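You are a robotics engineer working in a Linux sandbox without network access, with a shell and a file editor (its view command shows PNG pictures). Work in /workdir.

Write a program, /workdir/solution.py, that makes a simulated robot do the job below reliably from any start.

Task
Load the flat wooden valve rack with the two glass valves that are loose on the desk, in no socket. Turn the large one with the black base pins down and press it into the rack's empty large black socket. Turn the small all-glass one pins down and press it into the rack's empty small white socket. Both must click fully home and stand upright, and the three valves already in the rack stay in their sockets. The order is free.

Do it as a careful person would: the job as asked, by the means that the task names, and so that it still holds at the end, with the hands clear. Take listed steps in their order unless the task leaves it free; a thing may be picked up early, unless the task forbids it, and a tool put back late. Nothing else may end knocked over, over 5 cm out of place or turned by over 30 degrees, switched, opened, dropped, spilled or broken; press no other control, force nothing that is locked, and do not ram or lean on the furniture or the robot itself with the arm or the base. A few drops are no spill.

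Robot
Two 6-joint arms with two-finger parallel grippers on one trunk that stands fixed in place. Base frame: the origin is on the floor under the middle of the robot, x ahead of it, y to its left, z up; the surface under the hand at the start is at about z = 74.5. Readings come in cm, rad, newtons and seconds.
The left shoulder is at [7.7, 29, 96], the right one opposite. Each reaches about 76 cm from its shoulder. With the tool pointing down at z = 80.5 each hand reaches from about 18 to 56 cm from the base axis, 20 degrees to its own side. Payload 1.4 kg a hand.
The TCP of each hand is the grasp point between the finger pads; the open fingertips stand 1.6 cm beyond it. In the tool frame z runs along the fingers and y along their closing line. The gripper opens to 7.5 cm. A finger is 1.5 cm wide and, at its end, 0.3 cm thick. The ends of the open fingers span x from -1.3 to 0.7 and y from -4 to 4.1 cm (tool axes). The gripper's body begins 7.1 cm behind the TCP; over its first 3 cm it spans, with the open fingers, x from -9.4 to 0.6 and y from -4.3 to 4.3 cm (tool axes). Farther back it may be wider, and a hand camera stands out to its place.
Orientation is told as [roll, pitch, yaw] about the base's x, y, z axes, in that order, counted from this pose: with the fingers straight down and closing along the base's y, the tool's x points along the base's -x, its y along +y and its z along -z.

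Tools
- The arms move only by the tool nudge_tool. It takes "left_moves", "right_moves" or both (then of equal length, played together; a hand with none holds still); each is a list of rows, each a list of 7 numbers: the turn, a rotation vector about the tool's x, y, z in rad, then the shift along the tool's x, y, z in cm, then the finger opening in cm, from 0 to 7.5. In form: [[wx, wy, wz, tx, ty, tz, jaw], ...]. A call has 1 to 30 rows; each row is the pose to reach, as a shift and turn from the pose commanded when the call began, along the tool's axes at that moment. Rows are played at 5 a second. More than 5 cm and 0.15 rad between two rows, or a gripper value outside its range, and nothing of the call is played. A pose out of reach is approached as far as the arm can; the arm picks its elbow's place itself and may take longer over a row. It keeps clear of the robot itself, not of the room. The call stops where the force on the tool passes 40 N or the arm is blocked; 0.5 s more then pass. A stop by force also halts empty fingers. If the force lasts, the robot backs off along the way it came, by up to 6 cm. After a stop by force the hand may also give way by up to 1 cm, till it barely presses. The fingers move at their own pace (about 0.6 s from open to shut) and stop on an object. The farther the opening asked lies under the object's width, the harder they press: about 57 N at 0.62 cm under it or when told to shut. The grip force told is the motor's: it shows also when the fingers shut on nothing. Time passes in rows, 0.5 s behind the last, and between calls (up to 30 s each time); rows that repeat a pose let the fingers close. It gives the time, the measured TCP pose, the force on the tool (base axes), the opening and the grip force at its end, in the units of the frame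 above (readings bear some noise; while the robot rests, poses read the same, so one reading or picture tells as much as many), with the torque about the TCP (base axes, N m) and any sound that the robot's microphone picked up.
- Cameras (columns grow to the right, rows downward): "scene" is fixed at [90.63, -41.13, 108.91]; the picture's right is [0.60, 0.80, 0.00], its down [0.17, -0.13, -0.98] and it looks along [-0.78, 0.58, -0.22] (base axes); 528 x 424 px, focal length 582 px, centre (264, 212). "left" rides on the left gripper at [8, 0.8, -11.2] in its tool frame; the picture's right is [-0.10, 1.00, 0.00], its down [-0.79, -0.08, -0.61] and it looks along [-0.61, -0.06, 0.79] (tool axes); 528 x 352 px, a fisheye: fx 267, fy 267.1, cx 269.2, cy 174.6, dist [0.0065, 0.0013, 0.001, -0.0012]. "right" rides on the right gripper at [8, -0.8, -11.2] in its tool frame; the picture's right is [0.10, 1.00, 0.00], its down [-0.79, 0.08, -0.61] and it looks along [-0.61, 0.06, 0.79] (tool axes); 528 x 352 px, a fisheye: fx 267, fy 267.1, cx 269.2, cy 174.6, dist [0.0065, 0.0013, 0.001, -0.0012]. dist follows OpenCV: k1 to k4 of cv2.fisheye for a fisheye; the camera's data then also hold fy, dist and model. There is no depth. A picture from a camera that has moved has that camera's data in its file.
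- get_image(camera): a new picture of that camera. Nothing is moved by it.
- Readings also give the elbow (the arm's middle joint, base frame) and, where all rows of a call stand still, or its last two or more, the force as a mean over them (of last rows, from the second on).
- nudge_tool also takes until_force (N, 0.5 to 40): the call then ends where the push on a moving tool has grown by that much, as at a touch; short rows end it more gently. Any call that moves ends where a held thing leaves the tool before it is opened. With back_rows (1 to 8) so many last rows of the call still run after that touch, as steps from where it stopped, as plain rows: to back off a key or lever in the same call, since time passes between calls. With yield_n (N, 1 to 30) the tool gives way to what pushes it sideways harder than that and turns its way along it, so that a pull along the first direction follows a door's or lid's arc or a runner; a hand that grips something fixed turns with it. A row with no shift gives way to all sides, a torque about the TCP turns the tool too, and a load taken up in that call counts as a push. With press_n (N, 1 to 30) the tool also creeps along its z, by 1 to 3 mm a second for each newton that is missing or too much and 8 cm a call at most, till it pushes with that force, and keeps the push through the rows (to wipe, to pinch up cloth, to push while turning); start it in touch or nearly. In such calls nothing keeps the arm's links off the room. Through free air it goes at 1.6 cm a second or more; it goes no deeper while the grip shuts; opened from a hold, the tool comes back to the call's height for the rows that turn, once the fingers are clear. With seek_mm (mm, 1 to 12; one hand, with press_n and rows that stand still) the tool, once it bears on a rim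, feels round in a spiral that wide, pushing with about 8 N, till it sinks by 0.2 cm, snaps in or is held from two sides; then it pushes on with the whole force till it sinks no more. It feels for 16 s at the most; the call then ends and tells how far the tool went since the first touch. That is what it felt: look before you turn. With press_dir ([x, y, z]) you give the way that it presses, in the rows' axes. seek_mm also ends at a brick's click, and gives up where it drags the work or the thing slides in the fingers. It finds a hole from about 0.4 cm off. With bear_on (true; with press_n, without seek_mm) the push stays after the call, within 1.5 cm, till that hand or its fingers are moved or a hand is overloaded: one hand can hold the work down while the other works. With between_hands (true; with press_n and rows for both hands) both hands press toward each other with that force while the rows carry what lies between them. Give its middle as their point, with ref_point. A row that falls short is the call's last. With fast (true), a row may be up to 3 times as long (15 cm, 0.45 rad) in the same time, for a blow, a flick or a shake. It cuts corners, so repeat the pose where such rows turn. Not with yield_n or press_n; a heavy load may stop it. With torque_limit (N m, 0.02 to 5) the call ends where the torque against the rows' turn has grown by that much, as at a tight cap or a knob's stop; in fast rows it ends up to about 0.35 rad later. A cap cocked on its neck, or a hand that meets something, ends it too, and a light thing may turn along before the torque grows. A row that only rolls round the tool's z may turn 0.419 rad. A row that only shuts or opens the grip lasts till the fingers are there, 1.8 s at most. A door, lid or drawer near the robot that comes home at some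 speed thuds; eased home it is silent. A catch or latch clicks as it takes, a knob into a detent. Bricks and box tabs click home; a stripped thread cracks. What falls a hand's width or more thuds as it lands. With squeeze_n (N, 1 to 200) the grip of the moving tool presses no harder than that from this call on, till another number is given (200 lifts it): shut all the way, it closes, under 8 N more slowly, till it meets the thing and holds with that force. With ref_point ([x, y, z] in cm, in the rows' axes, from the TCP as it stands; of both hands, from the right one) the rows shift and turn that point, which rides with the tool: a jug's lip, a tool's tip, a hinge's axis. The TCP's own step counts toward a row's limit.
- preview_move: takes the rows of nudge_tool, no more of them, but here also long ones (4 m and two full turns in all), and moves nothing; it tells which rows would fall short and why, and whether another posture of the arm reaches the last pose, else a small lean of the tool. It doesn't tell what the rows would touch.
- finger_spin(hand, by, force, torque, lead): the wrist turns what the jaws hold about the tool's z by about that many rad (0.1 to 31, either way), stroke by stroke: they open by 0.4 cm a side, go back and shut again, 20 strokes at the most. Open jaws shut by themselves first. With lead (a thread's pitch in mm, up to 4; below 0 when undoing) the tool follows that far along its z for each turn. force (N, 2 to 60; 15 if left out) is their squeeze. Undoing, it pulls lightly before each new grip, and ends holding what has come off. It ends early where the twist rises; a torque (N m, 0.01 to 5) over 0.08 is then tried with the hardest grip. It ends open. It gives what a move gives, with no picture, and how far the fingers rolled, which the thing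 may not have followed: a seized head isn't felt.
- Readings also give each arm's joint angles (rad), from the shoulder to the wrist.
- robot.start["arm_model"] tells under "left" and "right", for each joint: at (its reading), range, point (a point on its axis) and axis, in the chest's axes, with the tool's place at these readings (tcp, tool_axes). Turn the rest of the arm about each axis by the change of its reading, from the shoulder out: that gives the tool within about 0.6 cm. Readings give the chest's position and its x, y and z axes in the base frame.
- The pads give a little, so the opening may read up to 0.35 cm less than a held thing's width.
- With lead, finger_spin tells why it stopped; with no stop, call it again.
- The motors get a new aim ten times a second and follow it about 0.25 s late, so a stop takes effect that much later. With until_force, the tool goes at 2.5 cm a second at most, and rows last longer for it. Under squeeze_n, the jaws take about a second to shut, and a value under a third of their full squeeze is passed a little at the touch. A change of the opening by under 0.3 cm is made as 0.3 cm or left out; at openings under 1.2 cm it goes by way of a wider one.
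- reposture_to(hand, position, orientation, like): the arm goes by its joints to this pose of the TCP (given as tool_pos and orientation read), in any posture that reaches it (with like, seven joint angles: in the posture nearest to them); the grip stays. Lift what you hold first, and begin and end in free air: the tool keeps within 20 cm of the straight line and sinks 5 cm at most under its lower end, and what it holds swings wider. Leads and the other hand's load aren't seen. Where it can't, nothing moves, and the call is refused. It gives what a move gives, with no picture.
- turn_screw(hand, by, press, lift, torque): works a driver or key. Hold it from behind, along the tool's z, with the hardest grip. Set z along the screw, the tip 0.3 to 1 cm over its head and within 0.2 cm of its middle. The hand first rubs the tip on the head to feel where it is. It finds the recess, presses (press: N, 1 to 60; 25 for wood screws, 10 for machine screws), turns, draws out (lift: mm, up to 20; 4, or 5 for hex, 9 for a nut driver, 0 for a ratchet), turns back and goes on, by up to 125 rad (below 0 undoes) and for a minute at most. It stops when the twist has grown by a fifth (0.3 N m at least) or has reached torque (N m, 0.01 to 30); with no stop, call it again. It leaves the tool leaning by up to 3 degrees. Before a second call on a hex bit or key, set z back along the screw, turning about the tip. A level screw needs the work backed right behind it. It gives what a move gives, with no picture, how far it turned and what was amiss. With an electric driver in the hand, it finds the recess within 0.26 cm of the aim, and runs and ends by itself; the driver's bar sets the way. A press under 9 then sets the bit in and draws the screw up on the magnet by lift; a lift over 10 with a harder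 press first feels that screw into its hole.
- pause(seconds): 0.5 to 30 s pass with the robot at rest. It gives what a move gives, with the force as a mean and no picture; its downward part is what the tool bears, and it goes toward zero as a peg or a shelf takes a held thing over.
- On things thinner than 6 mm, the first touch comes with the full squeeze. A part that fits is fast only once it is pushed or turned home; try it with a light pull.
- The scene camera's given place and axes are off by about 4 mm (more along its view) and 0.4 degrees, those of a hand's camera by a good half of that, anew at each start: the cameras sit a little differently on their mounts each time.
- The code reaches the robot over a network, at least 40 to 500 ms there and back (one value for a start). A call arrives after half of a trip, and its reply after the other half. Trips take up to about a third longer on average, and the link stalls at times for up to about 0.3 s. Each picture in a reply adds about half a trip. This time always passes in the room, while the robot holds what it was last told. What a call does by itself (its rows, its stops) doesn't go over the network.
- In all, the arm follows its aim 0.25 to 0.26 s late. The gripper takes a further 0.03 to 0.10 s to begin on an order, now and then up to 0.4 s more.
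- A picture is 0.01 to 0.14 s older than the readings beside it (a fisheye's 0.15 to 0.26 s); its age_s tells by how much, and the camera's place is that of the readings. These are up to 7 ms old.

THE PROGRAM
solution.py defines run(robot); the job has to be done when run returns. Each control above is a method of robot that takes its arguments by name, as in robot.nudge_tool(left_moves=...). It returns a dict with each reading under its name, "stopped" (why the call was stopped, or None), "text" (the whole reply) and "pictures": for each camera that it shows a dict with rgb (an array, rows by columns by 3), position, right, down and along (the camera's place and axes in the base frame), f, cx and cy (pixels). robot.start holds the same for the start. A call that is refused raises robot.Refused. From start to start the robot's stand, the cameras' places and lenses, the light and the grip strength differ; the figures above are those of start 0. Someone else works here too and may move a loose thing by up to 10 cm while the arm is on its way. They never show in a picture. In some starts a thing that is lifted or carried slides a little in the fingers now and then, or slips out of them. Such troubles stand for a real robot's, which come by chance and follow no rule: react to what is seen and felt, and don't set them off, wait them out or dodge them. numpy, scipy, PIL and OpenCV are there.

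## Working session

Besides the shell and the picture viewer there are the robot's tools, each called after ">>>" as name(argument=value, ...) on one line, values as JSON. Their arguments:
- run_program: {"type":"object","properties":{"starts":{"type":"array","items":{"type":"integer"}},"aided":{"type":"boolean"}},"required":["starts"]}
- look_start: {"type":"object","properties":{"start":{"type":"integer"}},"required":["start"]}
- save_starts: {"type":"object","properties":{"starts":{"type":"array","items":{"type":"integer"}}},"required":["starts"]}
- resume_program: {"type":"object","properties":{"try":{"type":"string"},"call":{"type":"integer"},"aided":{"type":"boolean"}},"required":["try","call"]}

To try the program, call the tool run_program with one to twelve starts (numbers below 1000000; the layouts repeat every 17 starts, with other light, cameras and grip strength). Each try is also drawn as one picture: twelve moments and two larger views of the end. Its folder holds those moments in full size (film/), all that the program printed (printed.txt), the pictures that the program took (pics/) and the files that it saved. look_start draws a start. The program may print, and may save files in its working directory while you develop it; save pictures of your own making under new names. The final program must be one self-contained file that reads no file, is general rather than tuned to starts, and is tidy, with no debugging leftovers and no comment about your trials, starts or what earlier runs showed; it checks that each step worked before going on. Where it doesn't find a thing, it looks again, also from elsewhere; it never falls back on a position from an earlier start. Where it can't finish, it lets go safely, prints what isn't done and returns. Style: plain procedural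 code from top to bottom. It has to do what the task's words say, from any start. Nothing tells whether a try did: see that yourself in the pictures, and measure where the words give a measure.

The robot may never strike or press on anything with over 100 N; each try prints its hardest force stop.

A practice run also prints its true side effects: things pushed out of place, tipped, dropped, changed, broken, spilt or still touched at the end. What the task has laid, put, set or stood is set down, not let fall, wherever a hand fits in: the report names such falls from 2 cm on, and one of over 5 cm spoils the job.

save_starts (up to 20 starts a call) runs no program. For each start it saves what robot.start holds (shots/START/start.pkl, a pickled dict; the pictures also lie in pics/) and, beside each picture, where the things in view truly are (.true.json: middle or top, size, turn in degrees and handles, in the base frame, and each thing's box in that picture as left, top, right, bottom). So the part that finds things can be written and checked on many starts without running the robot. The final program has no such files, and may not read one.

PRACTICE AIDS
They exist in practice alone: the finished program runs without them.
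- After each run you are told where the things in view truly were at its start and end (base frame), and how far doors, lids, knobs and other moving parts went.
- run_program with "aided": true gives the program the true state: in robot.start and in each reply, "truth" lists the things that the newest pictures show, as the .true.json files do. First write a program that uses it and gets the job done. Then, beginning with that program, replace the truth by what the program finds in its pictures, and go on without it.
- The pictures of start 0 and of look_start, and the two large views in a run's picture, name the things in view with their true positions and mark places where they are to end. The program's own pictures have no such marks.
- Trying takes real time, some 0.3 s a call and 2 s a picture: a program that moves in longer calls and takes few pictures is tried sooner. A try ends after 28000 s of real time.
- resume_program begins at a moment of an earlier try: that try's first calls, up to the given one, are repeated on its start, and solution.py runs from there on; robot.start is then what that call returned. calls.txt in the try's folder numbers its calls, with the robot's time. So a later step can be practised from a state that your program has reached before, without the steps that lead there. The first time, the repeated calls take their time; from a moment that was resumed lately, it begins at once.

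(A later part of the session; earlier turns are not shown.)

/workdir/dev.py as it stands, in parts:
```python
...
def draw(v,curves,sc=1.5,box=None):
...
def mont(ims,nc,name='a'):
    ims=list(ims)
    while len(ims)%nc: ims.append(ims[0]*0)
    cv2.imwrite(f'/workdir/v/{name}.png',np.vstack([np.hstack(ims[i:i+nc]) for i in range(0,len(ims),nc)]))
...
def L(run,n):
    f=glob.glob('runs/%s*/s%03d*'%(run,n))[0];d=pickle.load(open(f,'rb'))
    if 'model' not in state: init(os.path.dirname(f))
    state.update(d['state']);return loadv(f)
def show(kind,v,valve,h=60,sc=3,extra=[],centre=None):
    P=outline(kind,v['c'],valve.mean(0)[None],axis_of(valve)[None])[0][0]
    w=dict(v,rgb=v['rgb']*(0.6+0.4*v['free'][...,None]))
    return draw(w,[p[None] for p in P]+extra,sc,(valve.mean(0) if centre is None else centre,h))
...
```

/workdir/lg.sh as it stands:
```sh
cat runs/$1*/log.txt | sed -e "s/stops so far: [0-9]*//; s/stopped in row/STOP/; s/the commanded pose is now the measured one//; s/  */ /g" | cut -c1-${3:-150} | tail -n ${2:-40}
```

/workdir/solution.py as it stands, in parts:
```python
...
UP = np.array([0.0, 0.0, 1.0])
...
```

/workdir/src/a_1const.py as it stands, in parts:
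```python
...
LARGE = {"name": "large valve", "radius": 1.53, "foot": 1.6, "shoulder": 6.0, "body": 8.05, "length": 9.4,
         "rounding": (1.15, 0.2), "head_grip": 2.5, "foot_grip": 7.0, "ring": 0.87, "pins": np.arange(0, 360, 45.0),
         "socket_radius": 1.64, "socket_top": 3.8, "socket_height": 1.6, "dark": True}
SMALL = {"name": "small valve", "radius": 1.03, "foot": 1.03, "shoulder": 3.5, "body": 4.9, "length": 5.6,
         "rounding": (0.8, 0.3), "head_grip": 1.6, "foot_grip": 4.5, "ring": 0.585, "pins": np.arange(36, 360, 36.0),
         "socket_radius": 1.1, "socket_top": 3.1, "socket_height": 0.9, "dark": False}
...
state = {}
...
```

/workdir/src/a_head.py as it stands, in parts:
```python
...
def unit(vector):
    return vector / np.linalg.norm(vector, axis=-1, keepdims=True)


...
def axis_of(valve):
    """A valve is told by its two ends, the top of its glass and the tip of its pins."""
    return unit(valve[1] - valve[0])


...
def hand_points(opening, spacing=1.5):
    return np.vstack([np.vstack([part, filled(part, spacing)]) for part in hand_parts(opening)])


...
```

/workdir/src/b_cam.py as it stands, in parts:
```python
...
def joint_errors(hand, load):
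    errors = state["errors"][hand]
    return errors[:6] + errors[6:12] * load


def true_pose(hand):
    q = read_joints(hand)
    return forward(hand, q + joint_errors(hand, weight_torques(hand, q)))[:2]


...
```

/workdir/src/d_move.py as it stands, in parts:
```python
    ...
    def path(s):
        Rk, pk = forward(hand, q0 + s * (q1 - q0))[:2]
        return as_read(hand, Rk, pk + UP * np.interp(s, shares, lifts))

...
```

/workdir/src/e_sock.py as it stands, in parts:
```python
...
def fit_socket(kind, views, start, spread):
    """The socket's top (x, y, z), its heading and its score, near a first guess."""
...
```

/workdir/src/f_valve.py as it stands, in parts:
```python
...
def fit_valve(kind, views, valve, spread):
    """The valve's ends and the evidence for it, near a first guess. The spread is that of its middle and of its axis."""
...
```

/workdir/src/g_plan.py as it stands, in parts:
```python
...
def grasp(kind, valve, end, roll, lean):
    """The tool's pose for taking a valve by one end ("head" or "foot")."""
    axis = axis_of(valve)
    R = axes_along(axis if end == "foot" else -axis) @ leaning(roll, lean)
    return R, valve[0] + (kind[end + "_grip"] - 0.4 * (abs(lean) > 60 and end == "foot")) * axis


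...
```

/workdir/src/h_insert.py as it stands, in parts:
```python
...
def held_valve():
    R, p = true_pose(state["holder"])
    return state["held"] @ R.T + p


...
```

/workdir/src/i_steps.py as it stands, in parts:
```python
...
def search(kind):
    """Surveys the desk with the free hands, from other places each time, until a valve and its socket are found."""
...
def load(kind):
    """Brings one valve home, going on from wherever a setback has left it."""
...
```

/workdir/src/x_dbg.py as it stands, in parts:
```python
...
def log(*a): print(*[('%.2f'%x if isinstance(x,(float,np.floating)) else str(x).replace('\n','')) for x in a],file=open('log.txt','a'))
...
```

```bash
cd /workdir; cat > sm.sh <<'E'
for d in runs/$1*; do echo "== $d $(grep -c 'touch' $d/log.txt) pecks, $(grep -c lined $d/log.txt) lineups, snaps $(grep -c snap $d/log.txt)"; grep -E "SETBACK|FAR|seated|thud|stopped" $d/log.txt | sed 's/  */ /g' | cut -c1-170 | head -${2:-6}; done
E
sh sm.sh 028; sh lg.sh 028_start3 5000 170 | grep -B14 -A8 -m1 SETBACK; sh lg.sh 028_start3 5000 170 | grep find | tail -4;  sh lg.sh 028_start7 5000 170 | grep -B9 -A1 -m1 SETBACK
```

```text
== runs/028_start3 11 pecks, 7 lineups, snaps 1
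 seated [[-0.07 0.13 0.33] [ 0.3 0.08 0.34]] 0.44
#207 r t=517 [52.26 -6.71 86.67] F [0.8, 1.1, 0.2] j 0.00 ([58.6, -8.6, 75.7], 92) heard: thud stopped in row 5 (right hand): the held thing left the tool; the commanded 
SETBACK it slipped out of the fingers
SETBACK no hand can get at it
SETBACK no hand can get at it
SETBACK no hand can get at it
== runs/028_start4 10 pecks, 8 lineups, snaps 2
 seated [[-0.03 -0.04 0.33] [-0.47 0.03 0.34]] 0.49
 seated [[-0.16 0.15 -0.16] [-0.11 0.18 -0.16]] 0.54
== runs/028_start5 2 pecks, 4 lineups, snaps 2
 seated [[-0.62 0.23 -0.35] [-0.68 0.33 -0.35]] 0.45
 seated [[ 0.01 -0.05 0.36] [-0.18 -0.22 0.37]] 0.44
== runs/028_start6 2 pecks, 4 lineups, snaps 2
 seated [[-0.05 -0.06 -0.32] [-0.01 0.15 -0.32]] 0.51
 seated [[-0.16 -0.3 0.18] [-0.11 -0.42 0.18]] 0.52
== runs/028_start7 2 pecks, 4 lineups, snaps 2
 seated [[ 0.23 0.18 -0.1 ] [-0.9 0.61 -0.02]] 0.51
SETBACK it is no longer where it was seen
 seated [[ 0.01 0.38 -0.11] [ 0.05 0.37 -0.11]] 0.53
== runs/028_start8 4 pecks, 4 lineups, snaps 2
 seated [[-0.08 0.17 -0.17] [-0.82 0.67 -0.13]] 0.46
 seated [[-0.17 -0.32 0.24] [-0.21 -0.28 0.24]] 0.45
 lined [[-0.43 0.17 0.56] [-0.46 0.15 0.58]] [ 0.45 -0.01] 0.33 mid [0.44 0.33 5.4 ] T[1.3 0.7 4.85] 4
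#201 r t=508 [53.22 -6.32 85.16] F [-1.3, -0.1, 1.8] j 1.76 ([54.2, -5.5, 82.8], 5)
 descend [-0.17 0.16 -0.07] trim [-0.09 0.12 -0.28 0.03 0.13 -0.06]
#202 look 39 right line_up
#203 look 40 left line_up
 anchors [ 0. -0.02 0.04 -0.01] 12.66 [-0.07 -0.13 -0.03 0.18] 6.76
 lined [[-0.46 -0.05 0.99] [-0.52 -0.05 1.02]] [0.41 0.61] 0.51 mid [0.63 0.53 4.97] T[0.7 0.5 5.25] 5
#204 r t=514 [52.67 -6.9 85.94] F [0.5, 0.6, 0.3] j 1.76 ([53.7, -6.1, 83.6], 5)
 descend [ 0.07 -0.09 -0.06] trim [ 0.03 0.02 -0.26 0.1 0.13 -0.09]
#205 look 41 right line_up
#206 look 42 left line_up
 anchors [-0.06 -0.02 0.01 -1.09] 12.22 [ -0.05 -0.05 -0.02 107.33] 6.65
 lined [[-0.18 -0.04 -0.23] [-0.04 -0.03 -0.29]] [-1.43 -0.57] 0.45 mid [ 0.15 -0.1 6.01] T[ 0.2 -0.1 6.05] 5
#207 r t=517 [52.26 -6.71 86.67] F [0.8, 1.1, 0.2] j 0.00 ([58.6, -8.6, 75.7], 92) heard: thud STOP 5 (right hand): the held thing left the tool; 
SETBACK it slipped out of the fingers
#208 l t=520 [43.08 4.29 91.7 ] F [2.5, -2.9, -0.5] j 7.51 ([57.8, -9.9, 75.5], 90)
#209 l t=524 [ 29.92 35.92 100.51] F [0.5, 0.6, -2.4] j 7.51 ([57.8, -9.9, 75.5], 90)
#210 r t=526 [52.23 -6.68 86.67] F [-0.2, -0.1, -0.5] j 2.51 ([57.8, -9.9, 75.5], 90)
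#211 r t=528 [49.84 -7.79 91.95] F [2.2, 0.6, -1.7] j 2.51 ([57.8, -9.9, 75.5], 90)
#212 r t=532 [ 30.02 -35.92 100.2 ] F [2.4, 0.6, 1.0] j 7.51 
#213 l t=536 [31.13 6.21 96.19] F [-3.5, 3.1, -2.7] j 7.51 ([57.8, -9.9, 75.5], 90)
#214 look 43 left survey
#215 l t=541 [35.12 5.04 94.12] F [1.3, 0.0, 1.7] j 7.51 ([57.8, -9.9, 75.5], 90)
find small valve False 7036 [ 61.98 -11.2 77.6 ] [0. 0. 1.] [0.28 0.22 0.21 0.19]
find small valve True 11430 [52.54 41.76 75.75] [1. 0.03 0. ] [0.42 0.42 0.39 0.39]
find small valve False 6367 [ 58.87 -11.4 77.43] [-0. -0. 1.] [0.24 0.26 0.24 0.23]
find small valve True 11658 [ 58.74 -19.46 75.68] [ 0.02 1. -0. ] [0.43 0.42 0.4 0.45]
#78 l t=216 [ 30.01 35.96 100.12] F [2.7, 0.2, 1.4] j 7.49 ([53.0, 15.0, 81.7], 0)
pick -0.20 right foot 30 20
#79 r t=218 [ 30.09 -36.05 100.28] F [1.5, 0.5, 0.5] j 7.49 ([38.0, -2.0, 77.3], 180)
#80 r t=222 [35.57 -4.47 85.63] F [0.4, -1.4, 1.5] j 7.49 ([38.0, -2.0, 77.3], 180)
#81 look 27 right pick_up
 near [36.99 -3.02 77.45] [-0. 0. 1.] 0.52
#82 r t=225 [36.21 -3.87 81.88] F [-0.7, -0.1, 1.2] j 6.08 ([38.0, -2.0, 77.3], 180)
#83 look 28 right pick_up
 near [36.98 -3.1 77.36] [-0. 0. 1.] 0.39
SETBACK it is no longer where it was seen
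#84 r t=228 [34.83 -5.31 87.44] F [-1.0, -0.1, -4.1] j 6.08 ([38.0, -2.0, 77.3], 180)
```

```bash
cd /workdir; sh lg.sh 028_start3 5000 150 | sed -n '/^pick .* left/,/SETBACK/p' | grep -v -E 'descend|look|anchors' | cut -c1-140 | awk '/^#/{j=$0; sub(/.* j /,"",j); split(j,a," "); if(a[1]==pj && $2==ph) next; pj=a[1]; ph=$2} {print}' | grep -v 'press 5'
```

```text
pick -0.11 left foot 300 20
#171 l t=427 [ 30.02 35.87 100.07] F [3.1, 0.0, 2.3] j 7.51 ([38.0, -12.0, 77.3], 180)
 near [ 38.38 -12.49 77.48] [0. 0. 1.] 0.54
#174 l t=436 [ 37.85 -11.95 82.17] F [-2.6, 3.9, 1.7] j 6.10 ([38.0, -12.0, 77.3], 180)
 near [ 38.44 -12.55 77.49] [0. 0. 1.] 0.50
#178 l t=444 [ 38.6 -12.54 79.11] F [-2.3, 3.5, 0.5] j 1.94 {'squeeze_n': 30} ([37.9, -12.1, 77.3], 180)
gaps 311110121135530100000103553112101111 25
handover [ 33.79 -10.58 90.62] [0.03 0.99 0.1 ] 0.15 0.31
#181 r t=452 [ 30.01 -35.95 100.18] F [0.6, 0.0, -0.8] j 7.51 ([32.9, -11.3, 89.6], 97)
 offered [[ 0.37 -0.65 0.42] [ 0.14 -0.88 0.51]] 0.57
#187 r t=465 [ 32.77 -12.88 90.37] F [0.4, -0.2, 0.2] j 4.59 ([32.9, -11.3, 89.6], 97)
#190 r t=474 [ 33.02 -12.92 90.23] F [1.3, -2.1, -1.5] j 2.40 {'squeeze_n': 50} ([32.7, -11.3, 89.6], 97)
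#191 l t=476 [ 33.37 -10.49 90.22] F [-0.2, -0.6, -1.3] j 4.05 ([33.6, -11.1, 89.1], 97)
#193 l t=485 [ 29.95 35.97 100.1 ] F [-2.0, -2.1, -2.9] j 7.51 ([33.6, -11.1, 89.1], 97)
#194 r t=492 [ 45.52 -10.14 85.48] F [-3.3, -2.6, 0.2] j 1.76 ([46.7, -9.4, 83.4], 5)
#195 l t=496 [46.57 0.8 88.1 ] F [1.1, -0.2, 2.5] j 7.51 ([46.7, -9.4, 83.4], 4)
#197 r t=500 [53.72 -6.19 85.72] F [-6.3, -2.9, 0.5] j 1.76 ([54.7, -5.4, 83.3], 4)
 lined [[-0.43 0.17 0.56] [-0.46 0.15 0.58]] [ 0.45 -0.01] 0.33 mid [0.44 0.33 5.4 ] T[1.3 0.7 4.85] 4
 lined [[-0.46 -0.05 0.99] [-0.52 -0.05 1.02]] [0.41 0.61] 0.51 mid [0.63 0.53 4.97] T[0.7 0.5 5.25] 5
 lined [[-0.18 -0.04 -0.23] [-0.04 -0.03 -0.29]] [-1.43 -0.57] 0.45 mid [ 0.15 -0.1 6.01] T[ 0.2 -0.1 6.05] 5
#207 r t=517 [52.26 -6.71 86.67] F [0.8, 1.1, 0.2] j 0.00 ([58.6, -8.6, 75.7], 92) heard: thud STOP 5 (right hand): the held thing left the 
SETBACK it slipped out of the fingers
```

```bash
cd /workdir; ls runs/028_start3 | grep hand_over | tr '\n' ' '; sh lg.sh 028_start3 5000 150 | sed -n '/^#181/,/^#194/p' | cut -c1-130; cat > p16.py <<'E'
from dev import *
run=sys.argv[1];k=SMALL if sys.argv[2]=='s' else LARGE;n=int(sys.argv[3])
v1=L(run,n);valve=held_valve();v2=L(run,n+1);g=L(run,n+2)
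seen,sure=fit_valve(k,[v1,v2],valve,[0.4, 0.4, 0.4, 0.06, 0.06, 0.06]);print(sure)
own=L(run,n+3)
ims=[show(k,v1,seen,h=60,sc=3),show(k,v2,seen,h=90,sc=2),show(k,g,valve,h=90,sc=2),draw(v1,[],3,(seen.mean(0),60)),draw(v2,[],2,(seen.mean(0),90)),draw(g,[],2,(valve.mean(0),90))]
mont(ims,3)
E
```

```text
s017_left_hand_over.pkl s018_left_hand_over.pkl s019_right_hand_over.pkl s033_right_hand_over.pkl s034_right_hand_over.pkl s035_left_hand_over.pkl #181 r t=452 [ 30.01 -35.95 100.18] F [0.6, 0.0, -0.8] j 7.51 ([32.9, -11.3, 89.6], 97)
#182 r t=458 [ 31.91 -22.72 92.92] F [-0.2, 0.1, 0.8] j 7.51 ([32.9, -11.3, 89.6], 97)
#183 look 33 right hand_over
#184 r t=461 [ 32.88 -17.69 91.37] F [2.4, -3.2, -2.3] j 7.51 ([32.9, -11.3, 89.6], 97)
#185 look 34 right hand_over
#186 look 35 left hand_over
 offered [[ 0.37 -0.65 0.42] [ 0.14 -0.88 0.51]] 0.57
#187 r t=465 [ 32.77 -12.88 90.37] F [0.4, -0.2, 0.2] j 4.59 ([32.9, -11.3, 89.6], 97)
#188 r t=467 [ 32.67 -12.79 89.9 ] F [-0.6, -0.1, 1.7] j 4.59 ([32.9, -11.3, 89.7], 97)
#189 r t=468 [ 32.85 -12.93 90.15] F [0.2, 1.3, -1.6] j 4.59 ([32.9, -11.3, 89.7], 97)
#190 r t=474 [ 33.02 -12.92 90.23] F [1.3, -2.1, -1.5] j 2.40 {'squeeze_n': 50} ([32.7, -11.3, 89.6], 97)
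#191 l t=476 [ 33.37 -10.49 90.22] F [-0.2, -0.6, -1.3] j 4.05 ([33.6, -11.1, 89.1], 97)
#192 l t=479 [31.31 -3.9 91. ] F [1.6, -2.3, -2.6] j 4.05 ([33.6, -11.1, 89.1], 97)
#193 l t=485 [ 29.95 35.97 100.1 ] F [-2.0, -2.1, -2.9] j 7.51 ([33.6, -11.1, 89.1], 97)
#194 r t=492 [ 45.52 -10.14 85.48] F [-3.3, -2.6, 0.2] j 1.76 ([46.7, -9.4, 83.4], 5)
```

```bash
cd /workdir; python p16.py 028_start3 s 33
```

```text
0.5730055307661526
```

View /workdir/v/a.png

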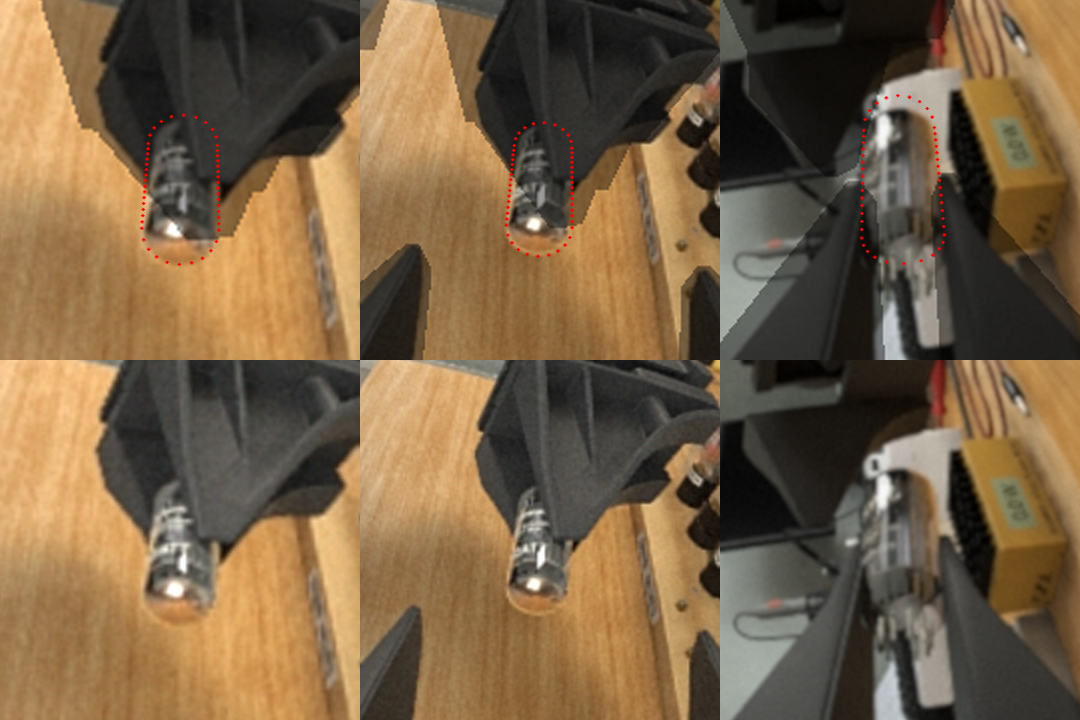

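```bash
cd /workdir; for r in 028_start3 028_start4 028_start8; do echo == $r; sh lg.sh $r 5000 150 | grep -E 'lined|press (9|12|26)' | head -24 | sed -E 's/ lined .*\]\] / L /' | cut -c1-100; done
```

```text
== 028_start3
 L [-0.68 0.83] 0.52 mid [-0.41 0.06 8.06] T[-0.5 0.1 7.9] 2
 L [-0.61 0.06] 0.52 mid [-0.18 0.04 7.6 ] T[-0.2 0.1 7.5] 2
 press 9 [ 0.07 -0.03 -0.11] 0.20 T[0.2 0.1 4.7] 3
 press 9 [-0.14 0.06 -0.09] 0.18 T[0.1 0.1 4.7] 3
 press 9 [-0.08 0.12 -0.14] 0.24 T[0.1 0.1 4.7] 3
 press 12 [-0.2 0.12 -0.22] 0.31 T[0.1 0.1 4.7] 3
 press 9 [-0.12 0.14 -0.08] 0.20 T[0. 0.3 4.7] 3
 press 9 [ 0.05 -0.16 -0.12] 0.20 T[0.2 0. 4.7] 3
 press 12 [-0.02 -0.1 -0.2 ] 0.28 T[0.2 0.1 4.7] 4
 press 9 [-0.06 0.04 -0.09] 0.20 T[0.1 0.2 4.7] 3
 L [ 1.09 -0.88] 0.44 mid [0. 0.03 7.77] T[0. 0.1 7.7] 3
 L [ 0.49 -0.16] 0.46 mid [ 0.09 -0. 7.73] T[0.1 0. 7.6] 2
 press 9 [ 0.21 -0.17 -0.11] 0.14 T[ 0.3 -0.1 4.7] 3
 press 9 [ 0.26 -0.19 -0.12] 0.19 T[ 0.5 -0.1 4.7] 3
 press 9 [ 0.33 -0.21 -0.08] 0.15 T[0.4 0. 4.7] 3
 press 9 [ 0.26 -0.24 -0.12] 0.18 T[ 0.4 -0.3 4.7] 2
 press 9 [-0.2 -0.01 -1.44] 1.09 T[-0.2 0.1 3.4] 1
 press 12 [-0.26 0. -1.53] 1.18 T[-0.2 0.1 3.3] 1
 L [ 0.45 -0.01] 0.33 mid [0.44 0.33 5.4 ] T[1.3 0.7 4.85] 4
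 L [0.41 0.61] 0.51 mid [0.63 0.53 4.97] T[0.7 0.5 5.25] 5
 L [-1.43 -0.57] 0.45 mid [ 0.15 -0.1 6.01] T[ 0.2 -0.1 6.05] 5
== 028_start4
 L [-2.13 -0.08] 0.52 mid [-0.82 -0.01 7.8 ] T[-0.8 0.1 7.8] 5
 L [-0.4 0.53] 0.53 mid [-0.03 0.05 7.74] T[0. 0.1 7.6] 3
 press 9 [-0.13 -0.05 -0.27] 0.24 T[0.1 0.1 4.6] 4
 press 12 [-0.2 -0.03 -0.44] 0.40 T[0.1 0.2 4.6] 4
 press 26 [-0.89 0.02 -1.52] 1.48 T[0.1 0.2 4.6] 4
 L [ 0.55 -0.39] 0.55 mid [-0.11 0.08 7.51] T[-0.1 0.1 7.5] 3
 L [-0.49 0.25] 0.58 mid [0.05 0.05 7.79] T[0.1 0.1 7.8] 4
 press 9 [-0.21 0.07 -0.32] 0.22 T[-0.1 0.1 4.7] 4
 press 12 [-0.27 0.07 -0.45] 0.35 T[-0.1 0.1 4.7] 4
 press 9 [-0.38 0.04 -0.29] 0.17 T[-0.3 0.1 4.7] 4
 press 9 [-0.19 0.1 -0.36] 0.24 T[-0.1 0.1 4.7] 4
 press 12 [-0.28 0.12 -0.44] 0.32 T[0. 0.1 4.7] 4
 press 9 [-0.18 0.12 -0.33] 0.24 T[-0.1 0.3 4.7] 3
 press 12 [-0.2 0.11 -0.41] 0.32 T[0. 0.3 4.7] 4
 press 9 [-0.29 0.2 -0.29] 0.20 T[0. 0.3 4.7] 4
 press 12 [-0.33 0.19 -0.41] 0.33 T[0. 0.3 4.7] 4
 press 9 [-0.29 0.15 -0.29] 0.20 T[-0.1 0.4 4.7] 4
 L [-1.9 0.98] 0.54 mid [0.05 0.09 7.8 ] T[0. 0.1 7.8] 4
 L [-0.46 -0.01] 0.54 mid [-0.11 -0.06 7.73] T[-0.1 0. 7.7] 3
 press 9 [-0.09 0.14 -0.37] 0.22 T[0.1 0.2 4.7] 2
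 press 12 [-0.11 0.21 -0.46] 0.31 T[0.1 0.2 4.7] 2
 L [-0.62 0.6 ] 0.54 mid [-0.91 0.5 5.86] T[-0.9 0.5 5.95] 1
 L [-0.19 0.01] 0.55 mid [ 0.06 -0.06 6.07] T[ 0. -0.1 6.15] 1
 press 9 [-0.16 0.04 -0.53] 0.31 T[0. 0. 2.75] 0
== 028_start8
 L [-0.21 0.34] 0.54 mid [ 0.1 -0.01 7.28] T[0.1 0. 7.3] 1
 L [-1.27 0.66] 0.56 mid [-0.14 0.01 7.33] T[-0.1 0. 7.3] 1
 press 9 [-0.03 0.01 -0.19] 0.17 T[0.1 0. 4.7] 2
 press 9 [ 0.04 0.12 -0.17] 0.16 T[0.3 0.1 4.7] 1
 press 9 [-0.25 0.03 -1.51] 1.16 T[-0.1 0.1 3.3] 1
 press 12 [-0.28 0.06 -1.6 ] 1.25 T[-0.1 0.1 3.3] 1
 L [2.19 0.95] 0.53 mid [-0.07 0.03 5.42] T[-0.1 0. 5.65] 2
 L [-1.38 -0.73] 0.52 mid [ 0.01 -0.13 5.92] T[ 0. -0.1 6.05] 1
 press 9 [-0.21 -0.08 -0.47] 0.33 T[0. 0. 2.65] 1
 press 12 [-0.25 -0.13 -0.68] 0.54 T[0. 0. 2.55] 1
```

```bash
cd /workdir; cat > p17.py <<'E'
import glob,sys,re
for d in sorted(sum([glob.glob('runs/%s*'%a) for a in sys.argv[1:]],[])):
    L=[re.sub(r'\s+',' ',l) for l in open(d+'/log.txt')];out=[]
    for i,l in enumerate(L):
        if 'squeeze_n' in l: out.append(re.search(r' j (\S+)',l)[1]+('p' if '30' in l.split('squeeze_n')[1][:6] else 'h'))
        if l.startswith(' offered'): out.append('off'+re.sub(r'\s','_',l.split(']')[0][10:]))
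        if l.startswith(' lined') and out and out[-1][-1]=='h': out.append('L'+l.split(']')[0][8:]+' j'+re.search(r' j (\S+)',[x for x in L[:i] if ' j ' in x][-1])[1]+' |')
    print(d[5:],*out)
E
python p17.py 027 028
```

```text
027_start0 3.08p off[-0.37_0.26_0.97 2.83h L[ 0.48 -0.18 -1.05 j2.83 | 1.95p off[_0.04_0.33_0.39 1.96h L[ 0.28 0.13 -0.39 j1.93 |
027_start1 3.08p off[-0.27_0.2_0.67 3.04h L[-0.02 -0.12 0.  j2.96 | 1.96p off[-0.57_0.13_1.13 1.92h L[ 0.46 -0.04 -0.35 j1.92 |
027_start2 3.07p off[-0.55_0.16_0.97 2.94h L[ 0.27 0.15 -0.18 j2.94 | 1.95p off[-0.05_-0.26_0.58 1.95h L[0.17 0.01 0.27 j1.95 |
028_start3 3.05p off[-0.49_0.89_1.37 2.97h L[-0.04 -0.07 -0.49 j2.97 | 1.94p off[_0.37_-0.65_0.42 2.40h L[-0.43 0.17 0.56 j1.76 |
028_start4 3.08p off[-0.08_0.39_0.51 3.02h L[ 0.31 -0.1 -0.21 j2.96 | 1.96p off[-0.64_0.09_1.09 1.90h L[ 0.49 0.02 -0.56 j1.90 |
028_start5 3.08p off[-0.6_0.78_0.81 3.00h L[ 0.12 -0.15 -0.14 j2.94 | 1.96p off[-0.48_-0.29_0.59 1.93h L[ 0.16 0.06 0.49 j1.93 |
028_start6 3.08p off[-0.42_0.55_0.77 2.95h L[ 0.07 -0.16 0.1  j2.95 | 1.97p off[_0.08_-0.59_0.1_ 1.96h L[-0.03 0.03 0.76 j1.95 |
028_start7 3.07p off[-0.61_0.64_1.29 2.94h L[ 0.41 -0.18 -0.61 j2.94 | 1.95p off[-0.66_0.49_0.74 1.95h L[ 0.16 -0.13 -0.44 j1.92 |
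028_start8 3.06p off[-0.22_-0.08_0.51 3.10h L[-0.19 -0.04 0.39 j2.97 | 1.96p off[-0.26_-0.13_0.12 1.93h L[ 0.19 -0.02 0.39 j1.93 |
```

```bash
cd /workdir; ls runs/028_start3 runs/028_start4 | grep -E 'left_line_up|insert|:' | tr '\n' ' '; cat > p18.py <<'E'
from dev import *
def lineup2(run,n,k):
    d=glob.glob('runs/%s*'%run)[0];m=max(int(os.path.basename(f)[1:4]) for f in glob.glob(d+'/s*_insert.pkl') if int(os.path.basename(f)[1:4])<n)
    e=L(run,m);own,side=L(run,n),L(run,n+1);socket=state['sockets'][k['name']]
    s,sc=fit_socket(k,[own],socket,[.4,.4,.15,3]);s2,sc2=fit_socket(k,[dict(side)],s,[.6,.6,.6,3]);ray=unit(s2[:3]-side['c'])
    side.update(c=side['c']+np.cross(ray,np.cross(s[:3]-s2[:3],ray)),backdrop=np.log(e['rgb']+25))
    R,p=true_pose(own['hand']);views=[dict(v,R=R.T@v['R'],c=(v['c']-p)@R) for v in(own,side)]
    return own,side,views,R,p,s
if __name__=='__main__':
  k=SMALL if sys.argv[1]=='s' else LARGE;ims=[]
  for a in sys.argv[2:]:
    run,n=a.split(':');n=int(n);state.clear()
    own,side,views,R,p,s=lineup2(run,n,k)
    held,sure=fit_valve(k,views,state['held']*[1,0,1],[0.35, 0.12, 0.35, 0.05, 0.004, 0.05]);V=held@R.T+p
    t=own['truth'].get('power valve' if k is LARGE else 'driver valve')
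    print(a,np.degrees(axis_of(V))[:2],t['tilt'],sure,held)
    r=dict(side,rgb=np.clip(128+130*(np.log(side['rgb']+25)-side['backdrop']),0,255))
    h=60 if k is LARGE else 45
    ims+=[show(k,side,V,h=h,sc=180/h),show(k,r,V,h=h,sc=180/h),show(k,own,V,h=120,sc=1.5)]
  mont(ims,3)
E
```

```text
runs/028_start3: s020_right_insert.pkl s021_left_line_up.pkl s023_left_line_up.pkl s025_left_line_up.pkl s027_left_line_up.pkl s029_left_insert.pkl s030_right_insert.pkl s036_left_insert.pkl s038_left_line_up.pkl s040_left_line_up.pkl s042_left_line_up.pkl runs/028_start4: s020_right_insert.pkl s021_left_line_up.pkl s023_left_line_up.pkl s025_left_line_up.pkl s027_left_line_up.pkl s029_left_line_up.pkl s031_left_line_up.pkl s033_left_insert.pkl s034_right_insert.pkl s040_right_insert.pkl s041_left_line_up.pkl s043_left_line_up.pkl s045_left_insert.pkl s046_right_insert.pkl 
```

```bash
cd /workdir; python p18.py l 028_start3:23 028_start4:27 028_start4:29
```

```text
028_start3:23 [-1.29  0.38] 2 0.5150514755983264 [[-1.35 -0.1  -2.61]
 [ 3.34 -0.07  5.54]]
028_start4:27 [-0.76  0.4 ] 4 0.5844021127020314 [[-0.46 -0.16 -2.34]
 [ 3.3  -0.21  6.28]]
028_start4:29 [-1.91  1.07] 4 0.5339042418033758 [[-0.6  -0.09 -2.24]
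 [ 3.45 -0.11  6.24]]
```

View /workdir/v/a.png

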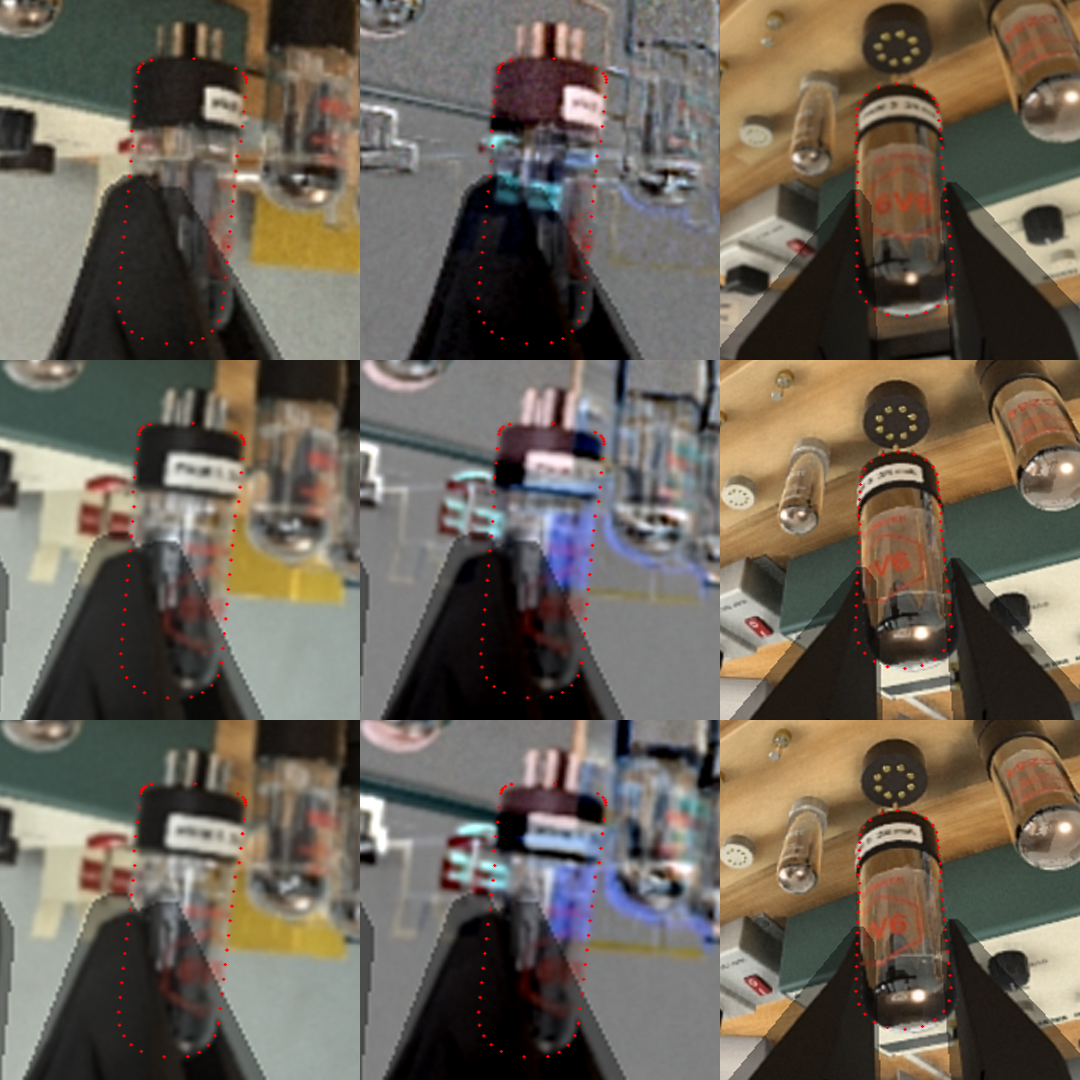

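```bash
cd /workdir; cat > p19.py <<'E'
from p18 import *
for a in sys.argv[1:]:
    run,n=a.split(':');n=int(n);state.clear();k=LARGE
    own,side,views,R,p,s=lineup2(run,n,k)
    d=glob.glob('runs/%s*'%run)[0]
    e=pickle.load(open(glob.glob(d+'/s020*')[0],'rb'));l=pickle.load(open(glob.glob(d+'/s%03d*'%(n+1))[0],'rb'))
    print(a,'cam moved',np.array(l['position'])-e['position'],np.degrees(np.array(l['along'])-e['along']),e.get('age_s'))
    # seated preamp valve and small socket seen by each camera
    for v in (own,side):
        pre=s[:3]+[0.5,-5.5,79.75-78.3]+np.outer([.5,-.5],UP)*5.6
        f,sure=fit_valve(SMALL,[dict(v,backdrop=0)],pre,[.2,.2,.2,.05,.05,.01])
        ray=unit(f.mean(0)-v['c']);side_dir=unit(np.cross(ray,UP))
        sm,sc=fit_socket(SMALL,[dict(v,backdrop=0)],np.r_[s[:3]+[.5,-11,-.7],state['sockets'][SMALL['name']][3]],[.3,.3,.02,3])
        print('   ',v['hand'],'tilt seen %.1f'%np.degrees(axis_of(f)@side_dir),side_dir,(f-pre).mean(0),'%.2f'%sure,'small socket',sm[:3]-s[:3]-[.5,-11,-.7],'%.1f'%sc)
    print('    lag',np.degrees(state['aim']['left']-own['q']),'errs',np.degrees(joint_errors('left',own['load'])))
E
python p19.py 028_start3:23 028_start4:27 028_start5:23 028_start8:23
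```

```text
028_start3:23 cam moved [-0.04  0.01 -0.05] [-0.03  0.04 -0.09] 0.225
    left tilt seen -1.8 [-0.74 -0.67  0.  ] [-0.01  0.04  0.27] 0.55 small socket [ 0.21 -0.15  0.  ] 7.7
    right tilt seen 0.6 [ 0.52 -0.85  0.  ] [-0.16 -0.16  0.2 ] 0.58 small socket [ 0.  0. -0.] 0.0
    lag [-0.19  0.71  0.06 -0.47 -0.28 -0.3 ] errs [-1.25 -0.61  0.74 -0.1  -1.8   3.05]
028_start4:27 cam moved [-0.07  0.05 -0.14] [-0.08  0.08 -0.14] 0.21
    left tilt seen -0.8 [-0.65 -0.76  0.  ] [0.11 0.08 0.29] 0.63 small socket [ 0.5  -0.11  0.01] 11.2
    right tilt seen 0.5 [ 0.66 -0.75  0.  ] [-0.11 -0.27  0.17] 0.57 small socket [ 0.  0. -0.] 0.0
    lag [-0.04  0.65  0.3  -0.62 -0.02 -0.17] errs [-1.85  0.57 -0.14  4.57  2.87 -2.65]
028_start5:23 cam moved [-0.08  0.01 -0.06] [-0.02  0.04 -0.1 ] 0.174
    left tilt seen -1.3 [-0.72 -0.7   0.  ] [-0.17  0.11  0.19] 0.64 small socket [ 0.06 -0.19  0.  ] 11.8
    right tilt seen 0.0 [ 0.62 -0.79  0.  ] [-0.14 -0.04  0.11] 0.55 small socket [ 0.  0. -0.] 0.0
    lag [-0.22  0.17  0.47 -0.63 -0.53 -0.51] errs [ 0.63 -0.03  1.11  2.84  1.52 -3.99]
028_start8:23 cam moved [-0.05  0.   -0.05] [-0.01  0.03 -0.1 ] 0.245
    left tilt seen 2.0 [-0.72 -0.7   0.  ] [-0.08 -0.09  0.21] 0.62 small socket [-0.13 -0.14 -0.  ] 10.0
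    right tilt seen 1.0 [ 0.6 -0.8  0. ] [-0.07 -0.04  0.06] 0.56 small socket [ 0.  0. -0.] 0.0
    lag [-0.18  0.02  0.08 -0.33 -0.31 -0.09] errs [ 1.82  0.64 -0.83 -0.05  2.19 -1.76]
```

```bash
cd /workdir; cat > p20.py <<'E'
from p18 import *
from scipy.optimize import minimize
for a in sys.argv[1:]:
    run,n=a.split(':');n=int(n);state.clear();k=LARGE
    own,side,views,R,p,s=lineup2(run,n,k)
    S=state['sockets'];vec=S[SMALL['name']][:3]-s[:3]
    sm,sc=fit_socket(SMALL,[own],S[SMALL['name']],[.4,.4,.3,3])
    lg,sc1=fit_socket(LARGE,[own],s,[.4,.4,.3,3])
    first=L(run,15).copy();S0=state['sockets'];own,side,views,R,p,s=lineup2(run,n,k)
    print(a,'survey vec',S0[SMALL['name']][:3]-S0[LARGE['name']][:3],'own vec',sm[:3]-lg[:3],'head',lg[3]%45,S0[LARGE['name']][3]%45,'own-survey L',lg[:3]-S0[LARGE['name']][:3],'S',sm[:3]-S0[SMALL['name']][:3])
    t=own['truth']['power valve']
    print('      held tilt true',t['tilt'],'q',np.degrees(own['q']),'load',own['load'])
E
python p20.py 028_start3:23 028_start4:27 028_start5:23 028_start6:23 028_start7:23 028_start8:23
```

```text
028_start3:23 survey vec [  0.57 -11.03  -0.66] own vec [  0.62 -11.    -0.57] head 1.5223772554958828 0.5880891488309956 own-survey L [0.12 0.08 0.02] S [0.17 0.1  0.11]
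      held tilt true 2 q [28.73 46.47 64.93 39.98 91.18 -3.31] load [ 0.   11.45  5.63  0.97 -0.01 -0.  ]
028_start4:27 survey vec [  0.94 -11.    -0.67] own vec [  0.86 -10.92  -0.46] head 3.4867241538903713 2.288027926325239 own-survey L [ 0.19 -0.   -0.3 ] S [ 0.11  0.07 -0.09]
      held tilt true 4 q [17.16 37.3  77.03 37.93 87.59  2.51] load [ 0.   10.44  5.58  0.95  0.02  0.  ]
028_start5:23 survey vec [  0.44 -10.99  -0.67] own vec [  0.36 -10.89  -0.36] head 0.7331039493680649 44.4901902491766 own-survey L [ 0.23 -0.07 -0.27] S [0.15 0.02 0.04]
      held tilt true 4 q [22.9  40.9  72.45 37.86 88.55  3.96] load [ 0.   10.87  5.61  0.98  0.01 -0.  ]
028_start6:23 survey vec [  1.06 -10.91  -0.65] own vec [  1.05 -10.95  -0.49] head 3.25611638368116 2.5921099805242704 own-survey L [ 0.21 -0.16 -0.2 ] S [ 0.2  -0.2  -0.04]
      held tilt true 1 q [28.55 38.17 78.6  27.38 89.92  4.34] load [ 0.   10.69  5.72  1.14  0.   -0.  ]
028_start7:23 survey vec [  0.17 -10.96  -0.67] own vec [  0.07 -10.94  -0.41] head 43.58847869824719 43.27009891876375 own-survey L [ 0.28  0.1  -0.45] S [ 0.18  0.12 -0.19]
      held tilt true 1 q [17.4  45.88 64.16 49.87 89.66 -1.25] load [ 0.   11.2   5.43  0.76  0.   -0.  ]
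028_start8:23 survey vec [  0.27 -10.97  -0.66] own vec [  0.25 -10.98  -0.5 ] head 44.923021121527164 43.57444686979258 own-survey L [ 0.2  -0.02 -0.3 ] S [ 0.18 -0.03 -0.13]
      held tilt true 1 q [22.04 46.08 62.96 49.91 87.57  1.43] load [ 0.   11.25  5.47  0.78  0.03 -0.  ]
```

```bash
cd /workdir; cat > p21.py <<'E'
from dev import *
k=SMALL
for fg,hg in((4.5,1.6),(4.7,1.6),(4.7,1.4),(4.9,1.4)):
    k['foot_grip'],k['head_grip']=fg,hg
    V=np.array([[0,0,0],[0,0,5.6]]);R,p=grasp(k,V,'foot',0,20);H=(V-p)@R;width=2.06
    own = cKDTree(np.vstack([hand_points(width + extra, 0.4) for extra in (0, 2)]))
    other = np.vstack([hand_points(width + extra, 0.4) for extra in (0, 2.5)])
    G=[grasp(k,H,'head',roll,25) for roll in range(0,360,10)]
    print(fg,hg,' '.join('%d'%(10*own.query(other@R.T+p,distance_upper_bound=2)[0].min(initial=2)) for R,p in G))
E
python p21.py
```

```text
4.5 1.6 2 1 1 0 1 1 2 2 1 1 3 6 4 2 1 1 1 0 0 0 1 1 1 2 4 6 3 1 1 2 2 1 1 0 1 1
4.7 1.6 3 1 1 1 1 0 1 3 2 2 4 6 5 3 1 0 1 1 0 1 1 0 1 3 5 6 4 2 2 3 1 0 1 1 1 1
4.7 1.4 4 2 1 2 3 1 1 3 4 4 5 7 6 3 2 1 1 1 2 1 1 1 2 3 6 7 5 4 4 3 1 1 3 2 1 2
4.9 1.4 5 2 1 1 3 3 3 4 6 6 7 8 6 5 3 3 3 1 1 1 3 3 3 5 6 8 7 6 6 4 3 3 3 1 1 2
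```

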